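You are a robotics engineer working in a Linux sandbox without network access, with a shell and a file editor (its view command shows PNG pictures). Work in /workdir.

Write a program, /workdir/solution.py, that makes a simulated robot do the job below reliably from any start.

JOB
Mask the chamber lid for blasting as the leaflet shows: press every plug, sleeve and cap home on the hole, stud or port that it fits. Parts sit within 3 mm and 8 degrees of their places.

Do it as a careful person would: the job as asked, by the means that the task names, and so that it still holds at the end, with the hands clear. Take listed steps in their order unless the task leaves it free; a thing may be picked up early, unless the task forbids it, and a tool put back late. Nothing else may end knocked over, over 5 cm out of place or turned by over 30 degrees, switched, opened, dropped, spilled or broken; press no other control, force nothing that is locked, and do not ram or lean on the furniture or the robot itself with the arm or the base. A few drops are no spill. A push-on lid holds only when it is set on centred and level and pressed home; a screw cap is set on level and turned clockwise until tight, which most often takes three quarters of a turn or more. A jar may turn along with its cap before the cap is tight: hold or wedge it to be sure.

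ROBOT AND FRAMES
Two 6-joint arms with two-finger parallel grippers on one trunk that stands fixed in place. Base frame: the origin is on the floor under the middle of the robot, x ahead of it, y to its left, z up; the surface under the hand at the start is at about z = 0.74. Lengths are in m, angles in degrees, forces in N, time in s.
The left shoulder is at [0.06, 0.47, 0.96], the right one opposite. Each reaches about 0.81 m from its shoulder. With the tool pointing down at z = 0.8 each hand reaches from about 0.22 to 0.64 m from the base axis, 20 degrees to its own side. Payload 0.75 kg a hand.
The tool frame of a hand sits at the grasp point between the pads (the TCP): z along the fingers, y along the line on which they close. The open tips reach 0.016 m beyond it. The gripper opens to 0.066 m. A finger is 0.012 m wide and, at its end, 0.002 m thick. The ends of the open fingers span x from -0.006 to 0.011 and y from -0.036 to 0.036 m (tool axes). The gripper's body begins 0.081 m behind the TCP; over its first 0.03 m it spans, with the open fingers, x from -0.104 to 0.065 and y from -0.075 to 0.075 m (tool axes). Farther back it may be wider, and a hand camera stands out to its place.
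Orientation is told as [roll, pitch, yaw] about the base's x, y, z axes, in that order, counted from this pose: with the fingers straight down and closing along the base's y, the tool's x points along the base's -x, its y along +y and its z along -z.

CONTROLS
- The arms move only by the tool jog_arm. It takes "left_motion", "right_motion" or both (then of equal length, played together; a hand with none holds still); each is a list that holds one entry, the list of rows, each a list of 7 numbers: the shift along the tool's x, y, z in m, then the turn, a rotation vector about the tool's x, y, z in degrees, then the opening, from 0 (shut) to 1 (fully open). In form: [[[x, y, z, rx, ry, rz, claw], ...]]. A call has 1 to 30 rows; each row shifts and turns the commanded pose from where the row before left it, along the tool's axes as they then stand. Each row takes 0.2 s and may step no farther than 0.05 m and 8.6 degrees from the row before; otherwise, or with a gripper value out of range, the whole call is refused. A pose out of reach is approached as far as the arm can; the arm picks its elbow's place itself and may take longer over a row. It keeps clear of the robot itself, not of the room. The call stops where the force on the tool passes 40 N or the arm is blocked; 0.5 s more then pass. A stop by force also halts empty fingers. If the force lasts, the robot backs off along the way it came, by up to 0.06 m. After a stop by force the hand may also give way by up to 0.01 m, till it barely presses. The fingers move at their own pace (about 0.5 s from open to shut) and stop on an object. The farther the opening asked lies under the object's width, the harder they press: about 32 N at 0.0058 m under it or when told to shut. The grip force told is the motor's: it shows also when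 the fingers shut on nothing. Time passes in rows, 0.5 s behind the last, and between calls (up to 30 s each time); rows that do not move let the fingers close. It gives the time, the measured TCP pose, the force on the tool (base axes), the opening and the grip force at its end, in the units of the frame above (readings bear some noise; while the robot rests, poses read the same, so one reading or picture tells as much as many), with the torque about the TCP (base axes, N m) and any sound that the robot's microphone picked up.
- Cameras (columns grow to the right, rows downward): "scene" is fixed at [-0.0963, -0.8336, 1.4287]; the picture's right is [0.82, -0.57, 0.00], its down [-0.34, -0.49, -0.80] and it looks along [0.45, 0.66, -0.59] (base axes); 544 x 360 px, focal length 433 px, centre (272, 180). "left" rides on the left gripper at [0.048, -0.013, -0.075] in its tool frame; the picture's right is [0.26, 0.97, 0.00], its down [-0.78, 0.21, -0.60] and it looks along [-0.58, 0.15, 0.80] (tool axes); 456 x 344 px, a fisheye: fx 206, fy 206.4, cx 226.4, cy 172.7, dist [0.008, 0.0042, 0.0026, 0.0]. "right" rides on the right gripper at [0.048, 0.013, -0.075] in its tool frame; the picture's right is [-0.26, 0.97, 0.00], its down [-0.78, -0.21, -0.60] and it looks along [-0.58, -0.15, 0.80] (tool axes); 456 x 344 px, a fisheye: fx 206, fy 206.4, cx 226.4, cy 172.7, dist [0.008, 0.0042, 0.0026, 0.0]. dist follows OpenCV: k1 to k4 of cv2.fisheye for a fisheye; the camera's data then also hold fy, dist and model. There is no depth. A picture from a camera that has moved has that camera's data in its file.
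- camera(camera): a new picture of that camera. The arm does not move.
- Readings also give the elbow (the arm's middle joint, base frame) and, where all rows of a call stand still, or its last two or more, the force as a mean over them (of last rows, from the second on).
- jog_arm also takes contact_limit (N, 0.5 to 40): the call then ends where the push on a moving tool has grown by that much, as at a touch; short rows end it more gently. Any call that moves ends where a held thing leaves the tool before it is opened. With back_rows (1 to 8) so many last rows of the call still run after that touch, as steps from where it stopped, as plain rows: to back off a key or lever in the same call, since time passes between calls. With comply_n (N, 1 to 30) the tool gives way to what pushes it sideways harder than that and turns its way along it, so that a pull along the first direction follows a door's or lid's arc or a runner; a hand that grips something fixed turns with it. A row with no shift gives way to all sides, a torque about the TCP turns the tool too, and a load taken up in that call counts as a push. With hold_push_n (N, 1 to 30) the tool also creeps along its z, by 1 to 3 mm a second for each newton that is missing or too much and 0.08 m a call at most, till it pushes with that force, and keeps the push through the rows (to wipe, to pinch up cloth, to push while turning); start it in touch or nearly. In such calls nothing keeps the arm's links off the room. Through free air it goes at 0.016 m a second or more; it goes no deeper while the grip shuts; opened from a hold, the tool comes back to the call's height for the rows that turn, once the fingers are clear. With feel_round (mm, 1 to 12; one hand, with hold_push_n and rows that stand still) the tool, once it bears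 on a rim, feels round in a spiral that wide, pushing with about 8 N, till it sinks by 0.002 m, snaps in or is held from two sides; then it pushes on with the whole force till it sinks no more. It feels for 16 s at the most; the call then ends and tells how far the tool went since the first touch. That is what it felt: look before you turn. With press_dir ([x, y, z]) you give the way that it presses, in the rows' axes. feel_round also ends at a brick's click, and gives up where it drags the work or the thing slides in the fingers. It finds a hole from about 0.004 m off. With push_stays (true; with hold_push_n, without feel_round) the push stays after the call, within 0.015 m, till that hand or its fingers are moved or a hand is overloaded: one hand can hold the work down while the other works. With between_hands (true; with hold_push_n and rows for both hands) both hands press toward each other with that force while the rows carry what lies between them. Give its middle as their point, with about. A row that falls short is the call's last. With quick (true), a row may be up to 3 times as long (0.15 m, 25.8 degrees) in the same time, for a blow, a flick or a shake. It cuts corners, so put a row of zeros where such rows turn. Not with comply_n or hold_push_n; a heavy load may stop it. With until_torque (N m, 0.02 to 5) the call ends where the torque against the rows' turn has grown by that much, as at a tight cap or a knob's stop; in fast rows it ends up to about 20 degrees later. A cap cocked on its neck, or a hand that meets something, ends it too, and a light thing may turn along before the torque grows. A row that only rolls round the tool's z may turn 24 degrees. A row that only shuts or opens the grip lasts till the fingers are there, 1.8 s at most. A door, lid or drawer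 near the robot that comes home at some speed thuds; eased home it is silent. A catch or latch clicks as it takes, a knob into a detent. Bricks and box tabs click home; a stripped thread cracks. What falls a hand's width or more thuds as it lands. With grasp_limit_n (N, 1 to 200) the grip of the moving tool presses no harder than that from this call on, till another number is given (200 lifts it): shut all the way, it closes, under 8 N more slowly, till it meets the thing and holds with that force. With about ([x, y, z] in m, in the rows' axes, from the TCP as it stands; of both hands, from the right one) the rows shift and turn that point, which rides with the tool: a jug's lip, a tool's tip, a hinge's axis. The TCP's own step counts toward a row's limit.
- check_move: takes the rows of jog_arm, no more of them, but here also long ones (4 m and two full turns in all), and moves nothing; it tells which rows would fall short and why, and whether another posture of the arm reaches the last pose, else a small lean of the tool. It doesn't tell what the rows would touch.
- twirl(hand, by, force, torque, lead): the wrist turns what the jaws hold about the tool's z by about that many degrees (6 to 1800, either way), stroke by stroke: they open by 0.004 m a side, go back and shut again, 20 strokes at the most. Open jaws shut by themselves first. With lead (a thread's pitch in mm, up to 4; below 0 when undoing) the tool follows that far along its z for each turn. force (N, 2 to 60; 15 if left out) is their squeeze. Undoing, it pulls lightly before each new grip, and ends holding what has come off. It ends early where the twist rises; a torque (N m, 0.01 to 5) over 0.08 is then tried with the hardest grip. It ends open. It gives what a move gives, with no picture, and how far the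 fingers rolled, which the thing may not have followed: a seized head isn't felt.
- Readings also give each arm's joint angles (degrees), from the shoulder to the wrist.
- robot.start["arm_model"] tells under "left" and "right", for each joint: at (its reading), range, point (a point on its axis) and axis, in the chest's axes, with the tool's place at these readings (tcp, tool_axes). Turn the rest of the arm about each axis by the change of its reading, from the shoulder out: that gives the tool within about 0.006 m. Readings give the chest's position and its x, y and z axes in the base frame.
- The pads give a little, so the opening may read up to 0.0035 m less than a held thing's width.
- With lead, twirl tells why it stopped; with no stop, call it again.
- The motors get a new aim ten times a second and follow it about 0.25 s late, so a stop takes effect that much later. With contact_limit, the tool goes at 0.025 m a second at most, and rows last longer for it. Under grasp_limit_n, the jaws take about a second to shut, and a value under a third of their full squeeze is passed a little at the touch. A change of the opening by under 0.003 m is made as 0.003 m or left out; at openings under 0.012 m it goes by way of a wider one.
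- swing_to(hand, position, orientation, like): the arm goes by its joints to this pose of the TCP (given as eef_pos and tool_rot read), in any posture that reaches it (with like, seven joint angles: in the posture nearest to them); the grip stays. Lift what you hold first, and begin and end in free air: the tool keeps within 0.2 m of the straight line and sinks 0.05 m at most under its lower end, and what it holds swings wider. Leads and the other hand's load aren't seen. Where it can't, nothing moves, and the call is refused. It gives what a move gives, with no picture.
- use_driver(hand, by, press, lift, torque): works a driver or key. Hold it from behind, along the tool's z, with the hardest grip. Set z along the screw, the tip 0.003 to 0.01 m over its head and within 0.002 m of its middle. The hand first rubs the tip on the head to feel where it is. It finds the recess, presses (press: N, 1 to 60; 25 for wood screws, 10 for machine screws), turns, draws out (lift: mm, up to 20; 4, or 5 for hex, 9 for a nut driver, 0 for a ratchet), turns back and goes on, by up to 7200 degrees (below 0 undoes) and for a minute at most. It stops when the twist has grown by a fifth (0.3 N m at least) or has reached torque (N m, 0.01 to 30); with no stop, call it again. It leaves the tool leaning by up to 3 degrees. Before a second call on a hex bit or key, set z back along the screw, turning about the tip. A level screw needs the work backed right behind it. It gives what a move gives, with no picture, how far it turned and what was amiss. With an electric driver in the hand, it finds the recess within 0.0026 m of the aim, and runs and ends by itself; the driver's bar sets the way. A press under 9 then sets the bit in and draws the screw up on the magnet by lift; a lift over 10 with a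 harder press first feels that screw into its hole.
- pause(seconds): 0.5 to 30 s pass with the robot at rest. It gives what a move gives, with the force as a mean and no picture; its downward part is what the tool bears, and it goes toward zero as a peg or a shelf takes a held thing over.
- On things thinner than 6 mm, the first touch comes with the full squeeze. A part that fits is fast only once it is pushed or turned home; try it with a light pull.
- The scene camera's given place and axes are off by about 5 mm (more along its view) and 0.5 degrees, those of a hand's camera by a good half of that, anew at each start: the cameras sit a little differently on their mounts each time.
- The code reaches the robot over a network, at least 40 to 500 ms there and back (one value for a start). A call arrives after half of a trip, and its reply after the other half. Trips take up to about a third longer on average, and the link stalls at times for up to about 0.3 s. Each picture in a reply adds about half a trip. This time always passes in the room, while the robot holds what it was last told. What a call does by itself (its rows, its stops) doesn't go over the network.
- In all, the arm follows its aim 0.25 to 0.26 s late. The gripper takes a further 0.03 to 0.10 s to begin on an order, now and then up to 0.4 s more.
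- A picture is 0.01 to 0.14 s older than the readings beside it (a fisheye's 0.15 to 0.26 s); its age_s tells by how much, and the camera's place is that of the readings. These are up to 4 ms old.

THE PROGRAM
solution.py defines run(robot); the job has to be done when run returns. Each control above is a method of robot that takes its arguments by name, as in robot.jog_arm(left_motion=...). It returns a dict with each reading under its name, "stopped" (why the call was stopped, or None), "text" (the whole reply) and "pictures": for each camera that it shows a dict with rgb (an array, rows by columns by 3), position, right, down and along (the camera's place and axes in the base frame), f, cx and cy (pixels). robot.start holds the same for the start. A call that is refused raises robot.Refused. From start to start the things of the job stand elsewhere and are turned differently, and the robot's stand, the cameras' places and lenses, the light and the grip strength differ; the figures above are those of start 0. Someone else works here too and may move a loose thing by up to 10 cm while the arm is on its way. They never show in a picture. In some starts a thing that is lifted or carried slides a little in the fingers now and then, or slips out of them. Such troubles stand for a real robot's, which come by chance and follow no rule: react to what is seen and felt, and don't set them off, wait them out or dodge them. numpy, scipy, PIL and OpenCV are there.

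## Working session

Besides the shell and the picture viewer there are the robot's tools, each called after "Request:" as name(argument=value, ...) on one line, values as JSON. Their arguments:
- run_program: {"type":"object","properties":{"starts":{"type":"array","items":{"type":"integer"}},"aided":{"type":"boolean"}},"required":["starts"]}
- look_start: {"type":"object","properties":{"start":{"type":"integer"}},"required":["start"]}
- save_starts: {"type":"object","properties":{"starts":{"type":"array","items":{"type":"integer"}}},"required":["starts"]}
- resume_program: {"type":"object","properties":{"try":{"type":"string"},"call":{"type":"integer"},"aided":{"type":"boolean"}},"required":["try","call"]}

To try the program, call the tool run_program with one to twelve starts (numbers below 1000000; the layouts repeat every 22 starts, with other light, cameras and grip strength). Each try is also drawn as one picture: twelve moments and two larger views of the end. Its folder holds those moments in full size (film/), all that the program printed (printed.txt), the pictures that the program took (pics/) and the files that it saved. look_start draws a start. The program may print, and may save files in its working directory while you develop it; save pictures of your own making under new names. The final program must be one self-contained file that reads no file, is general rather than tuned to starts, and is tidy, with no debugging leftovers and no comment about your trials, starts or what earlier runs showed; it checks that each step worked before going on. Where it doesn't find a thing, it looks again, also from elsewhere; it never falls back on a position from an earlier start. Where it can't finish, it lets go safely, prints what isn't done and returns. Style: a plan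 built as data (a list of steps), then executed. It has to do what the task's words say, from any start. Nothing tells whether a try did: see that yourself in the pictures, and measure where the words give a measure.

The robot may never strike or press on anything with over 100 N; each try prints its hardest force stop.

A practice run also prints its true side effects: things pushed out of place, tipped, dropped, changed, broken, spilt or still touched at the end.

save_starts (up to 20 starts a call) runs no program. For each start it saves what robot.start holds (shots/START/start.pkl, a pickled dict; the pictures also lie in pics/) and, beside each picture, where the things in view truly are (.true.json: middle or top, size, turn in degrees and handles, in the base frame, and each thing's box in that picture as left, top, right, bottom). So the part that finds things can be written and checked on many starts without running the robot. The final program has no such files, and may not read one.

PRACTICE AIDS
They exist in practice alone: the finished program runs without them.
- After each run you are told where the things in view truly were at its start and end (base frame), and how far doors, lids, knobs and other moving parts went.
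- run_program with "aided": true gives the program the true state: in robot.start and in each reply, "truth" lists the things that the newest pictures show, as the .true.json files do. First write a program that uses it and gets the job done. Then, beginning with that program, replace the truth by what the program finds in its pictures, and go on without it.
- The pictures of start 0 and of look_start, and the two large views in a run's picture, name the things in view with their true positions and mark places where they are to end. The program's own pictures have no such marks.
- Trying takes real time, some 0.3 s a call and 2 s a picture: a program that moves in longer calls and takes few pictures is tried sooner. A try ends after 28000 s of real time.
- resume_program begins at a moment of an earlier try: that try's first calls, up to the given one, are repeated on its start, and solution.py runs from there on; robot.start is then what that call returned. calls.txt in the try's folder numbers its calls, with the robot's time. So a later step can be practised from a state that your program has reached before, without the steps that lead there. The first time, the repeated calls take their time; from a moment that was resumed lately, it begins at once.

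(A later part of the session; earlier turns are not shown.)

```bash
cd /workdir && wc -l src/*.py && cat mk.sh && cat exjob.py
```

```text
   144 src/10_geometry.py
   170 src/20_picture.py
   204 src/25_parts.py
   168 src/30_lid.py
   137 src/38_space.py
   246 src/40_arm.py
   234 src/45_world.py
   154 src/50_planner.py
   177 src/60_survey.py
   285 src/70_hands.py
   156 src/80_job.py
  2075 total
#!/bin/sh
cd /workdir; cat src/*.py exjob.py $1 > solution.py; python -c "import ast;ast.parse(open('solution.py').read())" && python -m pyflakes solution.py 2>/dev/null; wc -l solution.py

import pickle, time, traceback
SAID=[]; STATE={}
def say(*a): SAID.append(' '.join(str(x) for x in a))
def r1(x,s=MM): return np.round(np.asarray(x)/s,1).tolist()
class Late(BaseException): pass
LIMIT=2100
class Rec:
    def __init__(s,robot):
        s.robot=robot; s.start=robot.start; s.Refused=robot.Refused; s.log=[]; s.last=robot.start; s.arms={}; s.tag=''
    def __getattr__(s,name):
        def call(**k):
            if s.last['clock']>LIMIT: raise Late()
            try: r=getattr(s.robot,name)(**k)
            except s.Refused as e: say('   REFUSED',name,str(e)[:150]); raise
            if name=='camera':
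                c=k['camera']; pic=dict(r['pictures'][c])
                s.log.append(dict(kind='cam',h=c,tag=s.tag,pic=pic,r={a:b for a,b in s.last.items() if a not in('pictures','truth','text','arm_model')},q={h:a.q.copy() for h,a in s.arms.items()},x=next(iter(s.arms.values())).calibration.x.copy() if s.arms else None))
            else:
                s.last=r; h=k.get('hand') or ('left' if 'left_motion' in k else 'right')
                s.log.append(dict(kind=name,h=h,tag=s.tag,k=k,aim=s.arms[h].aim.copy() if s.arms else None,r={a:b for a,b in r.items() if a not in('pictures','truth')}))
                if r['stopped']: say('   STOPPED',len(s.log),s.tag,r['stopped'])
                if 'out of reach' in r['text']: say('   REACH',len(s.log),s.tag,[l for l in r['text'].split('\n') if 'out of reach' in l][0][:140])
                for l in r['text'].split('\n'):
                    if 'heard' in l and l.strip()!='heard: snap': say('   HEARD',len(s.log),s.tag,l)
            return r
        return call
def wrap(owner,name,after=None,before=None,tag=True):
    f=owner[name] if isinstance(owner,dict) else getattr(owner,name)
    def g(*a,**k):
        rb=STATE['rb']; old=rb.tag
        if tag: rb.tag=name
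        pre=before(*a,**k) if before else None
        try: r=f(*a,**k)
        finally: rb.tag=old
        if after: after(r,pre,*a,**k)
        return r
    owner.__setitem__(name,g) if isinstance(owner,dict) else setattr(owner,name,g)
def N(): return len(STATE['rb'].log)
def lidxy(p): return r1(apply(inverse(STATE['job'].world.lid),p)[:2])
def snap(tag):
    w=STATE['job'].world; STATE.setdefault('worlds',[]).append(dict(n=N(),tag=tag,x=w.calibration.x.copy(),leaflet=w.leaflet,wall=w.wall,bars=list(w.bars),mat=w.mat,filled=[s.filled for s in w.seats],parts=[(p.kind.name,p.pose,p.distance) for p in w.parts],extra=[(p.hollow,p.hole and w.seats.index(p.hole)) for p in w.parts]))
def hopdesc(h):
    T=h.pose@h.grip; return '%s b%d l%d w%d>%s'%(h.side[0],round(np.arctan2(-h.grip[0,2],-h.grip[2,2])/DEG),np.arccos(-T[2,2])/DEG,h.width/MM,'bench' if not h.target.seat else 'seat' if h.target.seat.kind is h.target.kind else 'hole')
def instrument():
    G=globals()
    def trouble(s,m): Exception.__init__(s,m); say('  !! TROUBLE',N(),STATE['rb'].tag,m)
    Trouble.__init__=trouble
    def init(r,pre,job,robot): STATE['job']=job; robot.arms=job.arms
    wrap(Lookout,'__init__',init)
    wrap(Job,'survey',lambda r,p,j:(snap('survey'),say('survey',N(),[sum(p.kind is k for p in j.world.parts) for k in KINDS],len(j.world.bars),len(j.world.wall),len(j.world.mat))))
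    wrap(Job,'mask',lambda r,p,j,n:None,lambda j,n:say('==',n,N(),'t',STATE['rb'].last['clock']))
    wrap(Job,'best_route',lambda r,p,j,s:(snap('route'),say(' route',N(),lidxy(r[0].middle),'%.1f'%r[2],[hopdesc(h) for h in r[1]],'%.0fs'%(time.process_time()-p))),lambda j,s:time.process_time())
    wrap(Job,'fetch',None,lambda j,p:(snap('fetch'),say(' fetch',N(),p.kind.colour,lidxy(p.middle))))
    wrap(G,'rough_grip',lambda r,p,*a:say('  rough %.1f'%r[0],r[1],r[2] is not None and 'lean %d slope %d open %d'%(np.arccos(-r[2][2,2])/DEG,np.arcsin(r[2][2,1])/DEG,r[3]/MM)))
    wrap(G,'fit_part',lambda r,p,*a,**k:STATE.setdefault('shares',[]).append(round(float(r[1]),2)),tag=False)
    wrap(Job,'refit',lambda r,p,j,part,pics:say('  refit',N(),max(STATE['shares'][-2:]),r1(part.middle-p),round(rotvec(r[:3,:3])[2]/DEG)),lambda j,part,pics:part.middle,tag=False)
    wrap(Job,'take',lambda r,p,*a:say('  took',N(),r1(r.opening)))
    def fh(r,p,pic,kind,tool,held):
        tip=kind.points[:,2].min()*EZ; STATE['rb'].log[-1]['held']=(kind.name,held,r[0]); say('  held',N(),'%.2f'%r[1],'tip',r1(apply(r[0],tip)-apply(held,tip)),'turn',r1(np.cross(held[:3,2],r[0][:3,2]),DEG))
    wrap(G,'fit_held',fh,tag=False)
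    wrap(G,'bore_darkness',lambda r,p,*a:r is not None and say('  bore',N(),round(r,2)),tag=False)
    def st(arm):
        home=STATE['home']; k=arm.load.part.kind; tip=k.points[:,2].min()*EZ; E=inverse(home)@arm.pose@arm.load.held
        return '%s tilt %.0f F %s'%(r1(apply(E,tip)-tip),angle_between(E[:3,2],EZ)/DEG,np.round(np.array(arm.reply[arm.side+'_ft_force'])@home[:3,:3]).astype(int).tolist())
    def lined(r,p,j,arm,station):
        STATE['home']=r; say('  lined',N(),st(arm),'lean %d'%(np.arccos(-arm.pose[2,2])/DEG),'lid',r1(r[:3,3]-station.pose[:3,3]))
    wrap(Job,'line_up',lined)
    wrap(Job,'enter',lambda r,p,j,arm,home:say('  enter',N(),r,st(arm)))
    wrap(Job,'press',lambda r,p,j,arm,*a:say('  press',N(),'SNAP' if r else 'NO SNAP',st(arm) if arm.load else 'top %s F %s'%(r1(apply(inverse(a[1])@arm.pose,a[0])),np.round(np.array(arm.reply[arm.side+'_ft_force'])@a[1][:3,:3]).astype(int).tolist())))
    wrap(Arm,'bear',lambda r,p,arm,pt,f,rad=0,*a:say('    bear',N(),round(np.linalg.norm(f)),rad/MM,st(arm) if arm.load else '%s %s'%(r1(apply(arm.pose,pt)-p),np.round(arm.reply[arm.side+'_ft_force']).astype(int).tolist())),lambda arm,pt,*a:apply(arm.pose,pt),tag=False)
    for n in('put_down','put_aside','review','search','check_ends','recover','gather','thumb','draw_out'): wrap(Job,n,None,lambda *a,n=n,**k:say('  '+n,N()))
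    wrap(Job,'awkward',lambda r,p,j:say('  awkward',[(q.kind.colour,lidxy(q.middle)) for q in r]))
    wrap(Job,'review',lambda r,p,j,pl:(snap('review'),say('   now',[len(j.world.loose(k)) for k in KINDS])))
    for n in('measure_load','let_go','insert'): wrap(Job,n)
    if 'more' in G: more()
real_run=run
def run(robot):
    rb=STATE['rb']=Rec(robot); np.set_printoptions(linewidth=200,suppress=True); instrument()
    try: real_run(rb)
    except Late: say('LATE')
    except BaseException: say(traceback.format_exc()); raise
    finally:
        if 'job' in STATE: say('END',N(),'t',rb.last['clock'],'cpu %.0f'%time.process_time(),'unfilled',[s.name for s in STATE['job'].world.seats if not s.filled]); snap('end')
        pickle.dump(rb.log,open('log.pkl','wb')); pickle.dump(STATE.get('worlds'),open('worlds.pkl','wb')); open('say.txt','w').write('\n'.join(SAID)+'\n')
```

```bash
cd /workdir && cat src/70_hands.py
```

```text
# ---------------------------------------------------------------- handling the parts

PADS = frame(None, [PAD_MIDDLE, 0, 11 * MM])
EMPTY = 3 * MM
INSIDE = 3.2 * MM
# Pushes: a force, and the radius of the circles that the hand makes meanwhile.
FEELING = ((6, 0), (5, 1.5 * MM), (6, 2.5 * MM), (11, 1.2 * MM), (6, 3.5 * MM))
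PUSHES_IN_GRIP = ((9, 0), (13, 0), (16, 0), (14, 1 * MM))
PUSHES_ON_TOP = ((10, 0), (16, 0), (21, 0), (25, 0), (28, 0), (22, 1 * MM), (30, 0), (33, 0))


@dataclass
class Load:
    """A part in the hand. `held` is its frame in the tool's, `stance` the tool's rotation when it took it."""
    part: Part
    held: np.ndarray
    stance: np.ndarray

    @property
    def skin(self):
        (x, y, z), (dx, dy, dz) = self.part.kind.middle, self.part.kind.half
        return apply(self.held, skin(np.array([[z + s * dz, x - dx, x + dx, y - dy, y + dy] for s in (1, -1)])))


def height_over(home, arm):
    """How far the load is above this frame, going by the arm's joints."""
    return (inverse(home) @ arm.pose @ arm.load.held)[2, 3]


def fit_held(picture, kind, tool, held):
    """Fits a part between the pads, near `held` or else wherever it may have slid; gives its frame in the tool's."""
    pads, guess = tool @ PADS, tool @ held
    fits = [fit_part([picture], kind, guess, spread_about(guess, pads, (2, 6, 2), (1.5, 0.4, 1.5)))]
    if fits[0][1] < 0.75:
        poses = pads @ spun(EY, np.arange(-60, 61, 10) * DEG) @ inverse(pads) @ guess
        for (_, centre), pose in sorted(zip(cover(picture, kind, poses, 10 * MM), poses), key=lambda item: -item[0][0])[:3]:
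            middle = apply(pose, kind.middle)
            slid = picture.pose[:3, 3] + picture.ray(centre) * picture.range_to(middle) - middle
            pose = shifted(pose, slid - (slid @ tool[:3, 1]) * tool[:3, 1])
            pose, share = fit_part([picture], kind, pose, spread_about(pose, pads, (4, 8, 4), (4, 0.6, 4)))
            fits.append((pose, share - 0.05))
    pose, share = max(fits, key=lambda fit: fit[1])
    return inverse(tool) @ pose, share


class Hands(Lookout):
    """Picks parts up, puts them down and presses them home. `setbacks` counts the troubles in the present step."""

    setbacks = 0

    def travel(self, arm, tool, without=None):
        if not arm.go(arm.joints(tool), self.world.space(without), still=1):
            raise Trouble("the hand did not get there")

    def rise(self, arm, up=EZ):
        arm.slide(hover_over(arm.pose, up), still=1)

    def approach(self, arm, part, tool, opening, pictures):
        """Brings the hand, by sight, to this frame that is given for the part as it was last seen."""
        world = self.world
        arm.claw = opening / FULL_OPENING
        self.travel(arm, hover_over(tool, EZ))
        for height in (10 * MM, 0):
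            picture = arm.look()
            if height:
                world.read_lid(arm, picture)
                distance, part.distance = part.distance, 0.0
                world.read_parts(picture)
                part.distance = distance
            if self.in_sight(part, picture):
                pictures = [*pictures, picture]
                change = self.refit(part, pictures)
                if np.linalg.norm(change[:3, :3] - np.eye(3)) > 0.35 or np.linalg.norm((change @ tool - tool)[:3, 3]) > 14 * MM:
                    raise Trouble(f"a {part.kind.name} has moved")
                tool = change @ tool
            q = joints_for(arm.side, tool)
            if not np.isfinite(q).all() or world.space(part).arm_gap(arm.side, q[None], opening, SNUG)[0] < -4.5 * MM:
                raise Trouble(f"there is no room at a {part.kind.name}")
            if not arm.slide(shifted(tool, height * EZ), still=1):
                raise Trouble(f"the hand did not get down to a {part.kind.name}")
        return tool

    def take(self, part, side, tool, opening, pictures=()):
        """Picks a part up. `tool` is the tool's frame for that as the part was last seen."""
        world, arm = self.world, self.use(side)
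        arm.settle(self.approach(arm, part, tool, opening, pictures), PADS[:3, 3], np.eye(3) / MM)
        closed, up = arm.pose, part.pose[:3, 2] if part.hole else EZ
        arm.set_jaws(0)
        if arm.opening < EMPTY:
            arm.set_jaws(opening)
            part.distance, part.hole = np.inf, None
            raise Trouble(f"the jaws missed a {part.kind.name}")
        if part.hole and part.hole.kind is part.kind:
            self.draw_out(arm, up)
        arm.load = Load(part, inverse(closed) @ part.pose, closed[:3, :3])
        world.parts, part.hole = [other for other in world.parts if other is not part], None
        arm.slide(hover_over(closed, up), still=1)
        self.check_hold(arm)
        return arm

    def draw_out(self, arm, up):
        """Eases a part that is stuck short of home out of its seat."""
        start, opening = arm.pose, arm.opening
        for force in (6, 11, 16, 19):
            arm.bear(PADS[:3, 3], -force * up, 1 * MM)
            if (arm.pose - start)[:3, 3] @ up > 8 * MM and arm.opening > EMPTY:
                return
        arm.relax()
        arm.set_jaws(opening + JAW_SLACK)
        raise Trouble("a part is stuck in its seat")

    def check_hold(self, arm):
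        if arm.opening < EMPTY:
            raise Trouble(f"a {arm.load.part.kind.name} slipped out")

    def measure_load(self, arm):
        """Finds how the part sits between the pads, if need be over free mat, where it shows best."""
        load = arm.load
        for attempt in range(3):
            self.check_hold(arm)
            picture = arm.look()
            held, share = fit_held(picture, load.part.kind, arm.pose, load.held)
            behind = picture.on_level(picture.project(apply(arm.pose @ held, load.part.kind.middle)), BENCH_Z)
            if share > 0.75 - 0.07 * attempt and (attempt or Space(self.world.things()).distance(behind) > 0.025):
                load.held = held
                return
            self.travel(arm, shifted(self.over_free_spot(arm, 3 * attempt), 0.05 * EZ))
        raise Trouble(f"a {load.part.kind.name} does not show well in the hand")

    def over_free_spot(self, arm, whim=0.0, tilts=(0,)):
        """A frame of the tool in which its load touches free mat, turned as it was taken but for a tilt."""
        load, tools = arm.load, []
        points = np.vstack([apply(load.held, load.part.kind.points), *finger_skins(arm.opening + JAW_SLACK)])
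        for tilt in tilts:
            stance = frame(load.stance) @ spun(EY, tilt * DEG)
            foot = np.r_[apply(stance @ load.held, load.part.kind.middle)[:2], apply(stance, points)[:, 2].min()]
            turned_round = spun(EZ, np.arange(0, 360, 10) * DEG) @ shifted(stance, -foot)
            tools += [shifted(turned_round, place) for place in self.world.free_spots()]
        tools = np.vstack(tools)
        q = arm.joints(tools)
        good = np.flatnonzero((abs(arm.joints(shifted(tools, 0.05 * EZ)) - q).max(1) < 45 * DEG) & (tools[:, 2, 2] < -0.3))
        if not len(good):
            raise Trouble("no free spot is within reach")
        q = q[good]
        gap = Space(self.world.things()).arm_gap(arm.side, q + arm.offsets, arm.opening + JAW_SLACK, ROOMY)
        costs = strain(q) + 6 * (1 - gap / ROOMY) ** 2 + 0.3 * np.linalg.norm(q - arm.q, axis=1)
        return tools[good[np.argmin(costs + (whim + self.setbacks / 2) * self.chance.random(len(q)))]]

    def put_down(self, arm, tool, sure=True):
        """Sets the load on the bench with the tool in this frame."""
        part = arm.load.part
        self.travel(arm, hover_over(tool, EZ))
        arm.slide(shifted(tool, 5 * MM * EZ))
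        arm.slide(shifted(tool, (-0.5 if sure else 1.5) * MM * EZ), False, 1)
        self.check_hold(arm)
        part.pose, part.distance = arm.pose @ arm.load.held, 0.3 if sure else np.inf
        part.pose[2, 3] -= apply(part.pose, part.kind.points)[:, 2].min() - BENCH_Z
        self.let_go(arm, EZ)
        self.world.parts.append(part)

    def put_aside(self, arm):
        """Lays the load on free mat, aslant if it stood on end so that it topples, and looks how it has come to lie."""
        part = arm.load.part
        on_end = abs((arm.load.stance @ arm.load.held[:3, 2])[2]) > 0.8 and part.kind.rests[0] != (0, 0)
        self.put_down(arm, self.over_free_spot(arm, tilts=(-70, -55, 55, 70) if on_end else (0,)), sure=False)
        part.hollow = 0.0
        self.review(part.middle)

    def let_go(self, arm, up):
        arm.relax()
        arm.set_jaws(arm.opening + JAW_SLACK + 1 * MM)
        arm.load = None
        self.rise(arm, up)

    def placing(self, arm, station):
        """The part's frame in which the hand, holding it as it does, brings it best to this station."""
        grip = Grips(inverse(arm.load.held)[None], np.array([arm.opening + 1.3 * MM]), np.zeros(1))
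        costs, frames = station.holds(arm, self.world.space(), grip, lenient=True)
        if not np.isfinite(costs[0]):
            raise Trouble(f"the {station.kind.name} sits awkwardly in the hand")
        return frames[0]

    def line_up(self, arm, station):
        """Brings the load to just above a seat's mouth, by sight; gives the part's frame when it will be home."""
        world, load, kind = self.world, arm.load, station.kind
        home = self.placing(arm, station)
        on_lid = inverse(world.lid) @ home
        self.travel(arm, hover_over(home @ inverse(load.held), station.up))
        for height in (8 * MM, 2 * MM):
            self.check_hold(arm)
            picture = arm.look()
            if kind is not SLEEVE:
                held, share = fit_held(picture, kind, arm.pose, load.held)
                tips = np.array([apply(arm.pose @ T, kind.tip) for T in (held, load.held)])
                if share > 0.6 and (np.linalg.norm(tips[0] - tips[1]) > 5 * MM or np.ptp(picture.project(tips), axis=0).max() > 3):
                    load.held = held
            picture.hide([apply(arm.pose @ load.held, piece) for piece in kind.pieces])
            lid = world.read_lid(arm, picture)
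            home = (world.lid if lid is None else lid) @ on_lid
            tool = shifted(home @ inverse(load.held), (kind.entry + height) * station.up)
            if not arm.slide(tool, still=1):
                raise Trouble(f"the hand did not get down to the {station.seat.name}")
        arm.settle(tool, apply(load.held, kind.tip), (np.eye(3) - 0.7 * np.outer(station.up, station.up)) / (0.5 * MM))
        return home

    def enter(self, arm, home):
        """Lowers the load into or onto its seat, feeling round if need be; tells whether it found its way in."""
        load, up, snaps = arm.load, home[:3, 2], arm.snaps
        kind, tool = load.part.kind, home @ inverse(load.held)

        def inside():
            return arm.snaps > snaps or height_over(home, arm) < kind.entry - INSIDE

        arm.slide(shifted(tool, (kind.entry - 5 * MM) * up), False, 1)
        for force, radius in FEELING:
            if not inside():
                arm.bear(apply(load.held, kind.tip), force * up, radius, apply(home, kind.tip))
        if not inside():
            height = height_over(home, arm)
            arm.slide(shifted(arm.pose, 7 * MM * up), False, 1)
            return height_over(home, arm) < height + 2.5 * MM
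        if arm.snaps == snaps and height_over(home, arm) > 3 * MM:
            arm.slide(tool, False, 1)
        return True

    def press(self, arm, point, home, pushes, snaps):
        """Pushes ever harder till a snap is heard beyond this count of them, or the point has passed its home."""
        for force, radius in pushes:
            passed = apply(inverse(home) @ arm.pose, point)[2] < -(2 + 0.08 * force) * MM
            if arm.snaps > snaps or passed or not arm.bear(point, force * home[:3, 2], radius):
                break
        return arm.snaps > snaps

    def insert(self, arm, station):
        """Stands the load in a seat and, if that is its own, presses it as hard as the grip allows."""
        load, seat, kind = arm.load, station.seat, station.kind
        for _ in range(3):
            home = self.line_up(arm, station)
            snaps = arm.snaps
            if self.enter(arm, home):
                break
            self.rise(arm, station.up)
            self.travel(arm, shifted(self.over_free_spot(arm), 0.05 * EZ))
            self.measure_load(arm)
        else:
            raise Trouble(f"the {kind.name} does not go in at the {seat.name}")
        self.check_hold(arm)
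        if seat.kind is kind:
            hold = kind.hold * EZ
            seat.filled = self.press(arm, apply(load.held, hold), home @ frame(None, hold), PUSHES_IN_GRIP, snaps)
        if not seat.filled:
            load.part.pose, load.part.hole = home, seat
            self.world.parts.append(load.part)
        self.let_go(arm, station.up)

    def thumb(self, part):
        """Presses a part that stands in its own seat home from above, with the shut fingertips."""
        world, seat, kind = self.world, part.hole, part.kind
        station, grips, options = Station(kind, world.lid @ seat.home, seat), thumbs_for(kind), []
        for side, arm in self.arms.items():
            costs, frames = station.holds(arm, world.space(part), grips, lenient=True)
            costs += grips.costs + part.failures * self.chance.random(len(costs)) + 0.8 * arm.parked
            options += zip(costs, itertools.repeat(side), grips.frames, frames)
        cost, side, grip, home = min(options, key=lambda option: option[0])
        if np.isinf(cost):
            raise Trouble(f"the {seat.name} can't be pressed on")
        arm, on_lid, point = self.use(side), inverse(world.lid) @ home, apply(inverse(grip), kind.top)
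        arm.claw = 0.0
        self.travel(arm, hover_over(home @ grip, station.up))
        picture = arm.look()
        picture.hide([apply(part.pose, piece) for piece in kind.proud.pieces])
        lid = world.read_lid(arm, picture)
        home = (world.lid if lid is None else lid) @ on_lid
        above = shifted(home @ grip, 9 * MM * station.up)
        arm.slide(above, still=1)
        arm.settle(above, point, (np.eye(3) - 0.7 * np.outer(station.up, station.up)) / (0.8 * MM))
        snaps = arm.snaps
        arm.slide(home @ grip, False, 1)
        seat.filled = self.press(arm, point, home @ frame(None, kind.top), PUSHES_ON_TOP, snaps)
        if seat.filled:
            world.parts.remove(part)
        arm.relax()
        self.rise(arm, station.up)
```

```bash
cd /workdir && cat src/80_job.py
```

```text
# ---------------------------------------------------------------- the job

SKEWS = (0, -12, 12, -24, 24)
FAIR_ROUTE, POOR_ROUTE, FAIR_GRIP = 6.0, 14.0, 6.0
TRIES_PER_STEP = 16


class Job(Hands):
    """The steps of the plan."""

    troubled = False

    def station_of(self, part):
        if part.hole:
            return Station(part.kind, part.pose, part.hole)
        return Station(part.kind, part.pose, skews=SKEWS if part.kind.half[0] < part.kind.half[2] else (0,))

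    def bench_stops(self, kind):
        """Stations on free mat where a part can be laid or stood for a new grip."""
        stops = []
        for place, (rank, rest) in itertools.product(self.world.free_spots(), enumerate(kind.rests)):
            if rank == 0 or rest == (0, 0):
                turns = (0,) if kind.round and rest == (0, 0) else range(0, 360, 30)
                stops += [Station(kind, kind.resting(rest, turn * DEG, place), cost=0.5 + rank) for turn in turns]
        return stops

    def best_route(self, seat):
        """The part that is easiest to bring to this seat, the hops for that, and their cost."""
        world, kind = self.world, seat.kind
        taken = [part.hole for part in world.parts]
        goal = Station(kind, world.lid @ seat.home, seat)
        stops = [Station(kind, world.lid @ hole.home, hole) for hole in world.seats
                 if hole.takes(kind) and hole.kind is not kind and not hole.filled and hole not in taken]
        starts = {part: self.station_of(part) for part in world.loose(kind)}
        whims = min(max(self.setbacks - 1, 0), 4) * (self.chance.random((len(SIDES), len(grips_for(kind).costs))) - 0.3)
        for more_stops in (list, lambda: self.bench_stops(kind)):
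            stops += more_stops()
            options = [(part, *find_route(self.arms, world.space(part), start, goal, stops, whims))
                       for part, start in starts.items()]
            part, route, cost = min(options, key=lambda option: min(option[2], 99) + option[0].failures
                                    - 3 * (option[0].hole is not None))
            if cost < FAIR_ROUTE:
                break
        return part, route, cost

    def fetch(self, part):
        """Moves a part that lies awkwardly to free mat, or first a neighbour that is in the way."""
        world = self.world
        picture = self.view_from_above(part.middle)
        pictures = [picture] if picture and self.in_sight(part, picture) else []
        if pictures:
            self.refit(part, pictures)
        cost, side, tool, opening = rough_grip(self.arms, world.space(part), part)
        others = [other for other in world.parts if other is not part and np.linalg.norm(other.middle - part.middle) < 0.12]
        if cost > FAIR_GRIP and others:
            bare_cost, bare_side, bare_tool, bare_opening = rough_grip(self.arms, Space([BENCH, *world.fixtures()]), part)
            if bare_cost < FAIR_GRIP:
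                q = joints_for(bare_side, bare_tool[None])
                part = min(others, key=lambda other: Space(piece_solids(other.kind, other.pose))
                           .arm_gap(bare_side, q, bare_opening, ROOMY)[0])
                pictures, (cost, side, tool, opening) = [], rough_grip(self.arms, world.space(part), part)
        if side is None:
            raise Trouble(f"a {part.kind.name} can't be got at")
        self.put_aside(self.take(part, side, tool, opening, pictures))

    def advance(self, seat):
        """Takes one part one hop nearer to being home on this seat."""
        world, kind = self.world, seat.kind
        for part in world.parts:
            if part.hole is seat:
                part.failures += 1
                return self.thumb(part) if part.kind is kind and part.failures % 3 else self.fetch(part)
        if not world.loose(kind):
            self.search(kind)
            return
        for part in world.loose(kind) if kind is SLEEVE else ():
            if not part.hollow:
                return self.check_ends(part) if part.usual and self.setbacks % 4 < 3 else self.fetch(part)
        part, route, cost = self.best_route(seat)
        part.failures += 1
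        if cost > POOR_ROUTE or part.failures % 3 == 0:
            return self.fetch(part)
        hop = route[0]
        arm = self.take(part, hop.side, hop.pose @ hop.grip, hop.width + JAW_SLACK)
        centred = inverse(hop.grip)
        arm.load.held = shifted(centred, (apply(arm.load.held, kind.hold * EZ) - apply(centred, kind.hold * EZ)) * [1, 0, 1])
        self.measure_load(arm)
        if hop.target.seat:
            self.insert(arm, hop.target)
        else:
            self.put_down(arm, self.placing(arm, hop.target) @ inverse(arm.load.held))
        part.failures = 0

    def recover(self):
        """After a trouble: lifts and empties the hands, and looks again wherever a part is in doubt."""
        world, places = self.world, []
        for arm in self.arms.values():
            if arm.load and arm.opening < EMPTY:
                arm.load = None
                places.append(np.r_[arm.pose[:2, 3], BENCH_Z])
            if arm.room(world.space(), arm.q[None])[0] < ROOMY:
                self.rise(arm)
            if arm.load:
                self.put_aside(arm)
        for place in places + [part.middle for part in world.parts if np.isinf(part.distance)][:1]:
            self.review(place)

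    def persist(self, action, done):
        """Repeats an action till `done` says so, recovering from troubles on the way."""
        self.setbacks = 0
        for _ in range(TRIES_PER_STEP):
            try:
                if self.troubled:
                    self.recover()
                self.troubled = False
                if done():
                    return
                action()
            except Trouble:
                self.troubled = True
                self.setbacks += 1

    def awkward(self):
        """The parts that no hand gets a good grip on once those before them are on the lid."""
        world, found = self.world, []
        for part in world.parts:
            seats = [replace(seat, filled=KINDS.index(seat.kind) <= KINDS.index(part.kind)) for seat in world.seats]
            space = Space([BENCH, *world.fixtures(), *lid_solids(world.lid, seats)])
            station, grips = self.station_of(part), grips_for(part.kind)
            if min((station.holds(arm, space, grips)[0] + grips.costs).min() for arm in self.arms.values()) > FAIR_GRIP:
                found.append(part)
        return found

    def gather(self):
        """Brings out the parts that lie awkwardly while the lid is still bare."""
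        self.persist(lambda: self.fetch(self.awkward()[0]), lambda: self.setbacks > 5 or not self.awkward())

    def mask(self, name):
        seat = next(seat for seat in self.world.seats if seat.name == name)
        self.persist(lambda: self.advance(seat), lambda: seat.filled)

    def park(self):
        """Empties the hands and draws them back from the work."""
        self.persist(lambda: [self.use(side) for side in SIDES], lambda: all(arm.parked for arm in self.arms.values()))


PLAN = [("survey",), ("gather",), *(("mask", seat.name) for seat in lid_seats()), ("park",)]


def run(robot):
    job = Job(robot)
    for step, *details in PLAN:
        getattr(job, step)(*details)
    print("Not masked:", [seat.name for seat in job.world.seats if not seat.filled])
```

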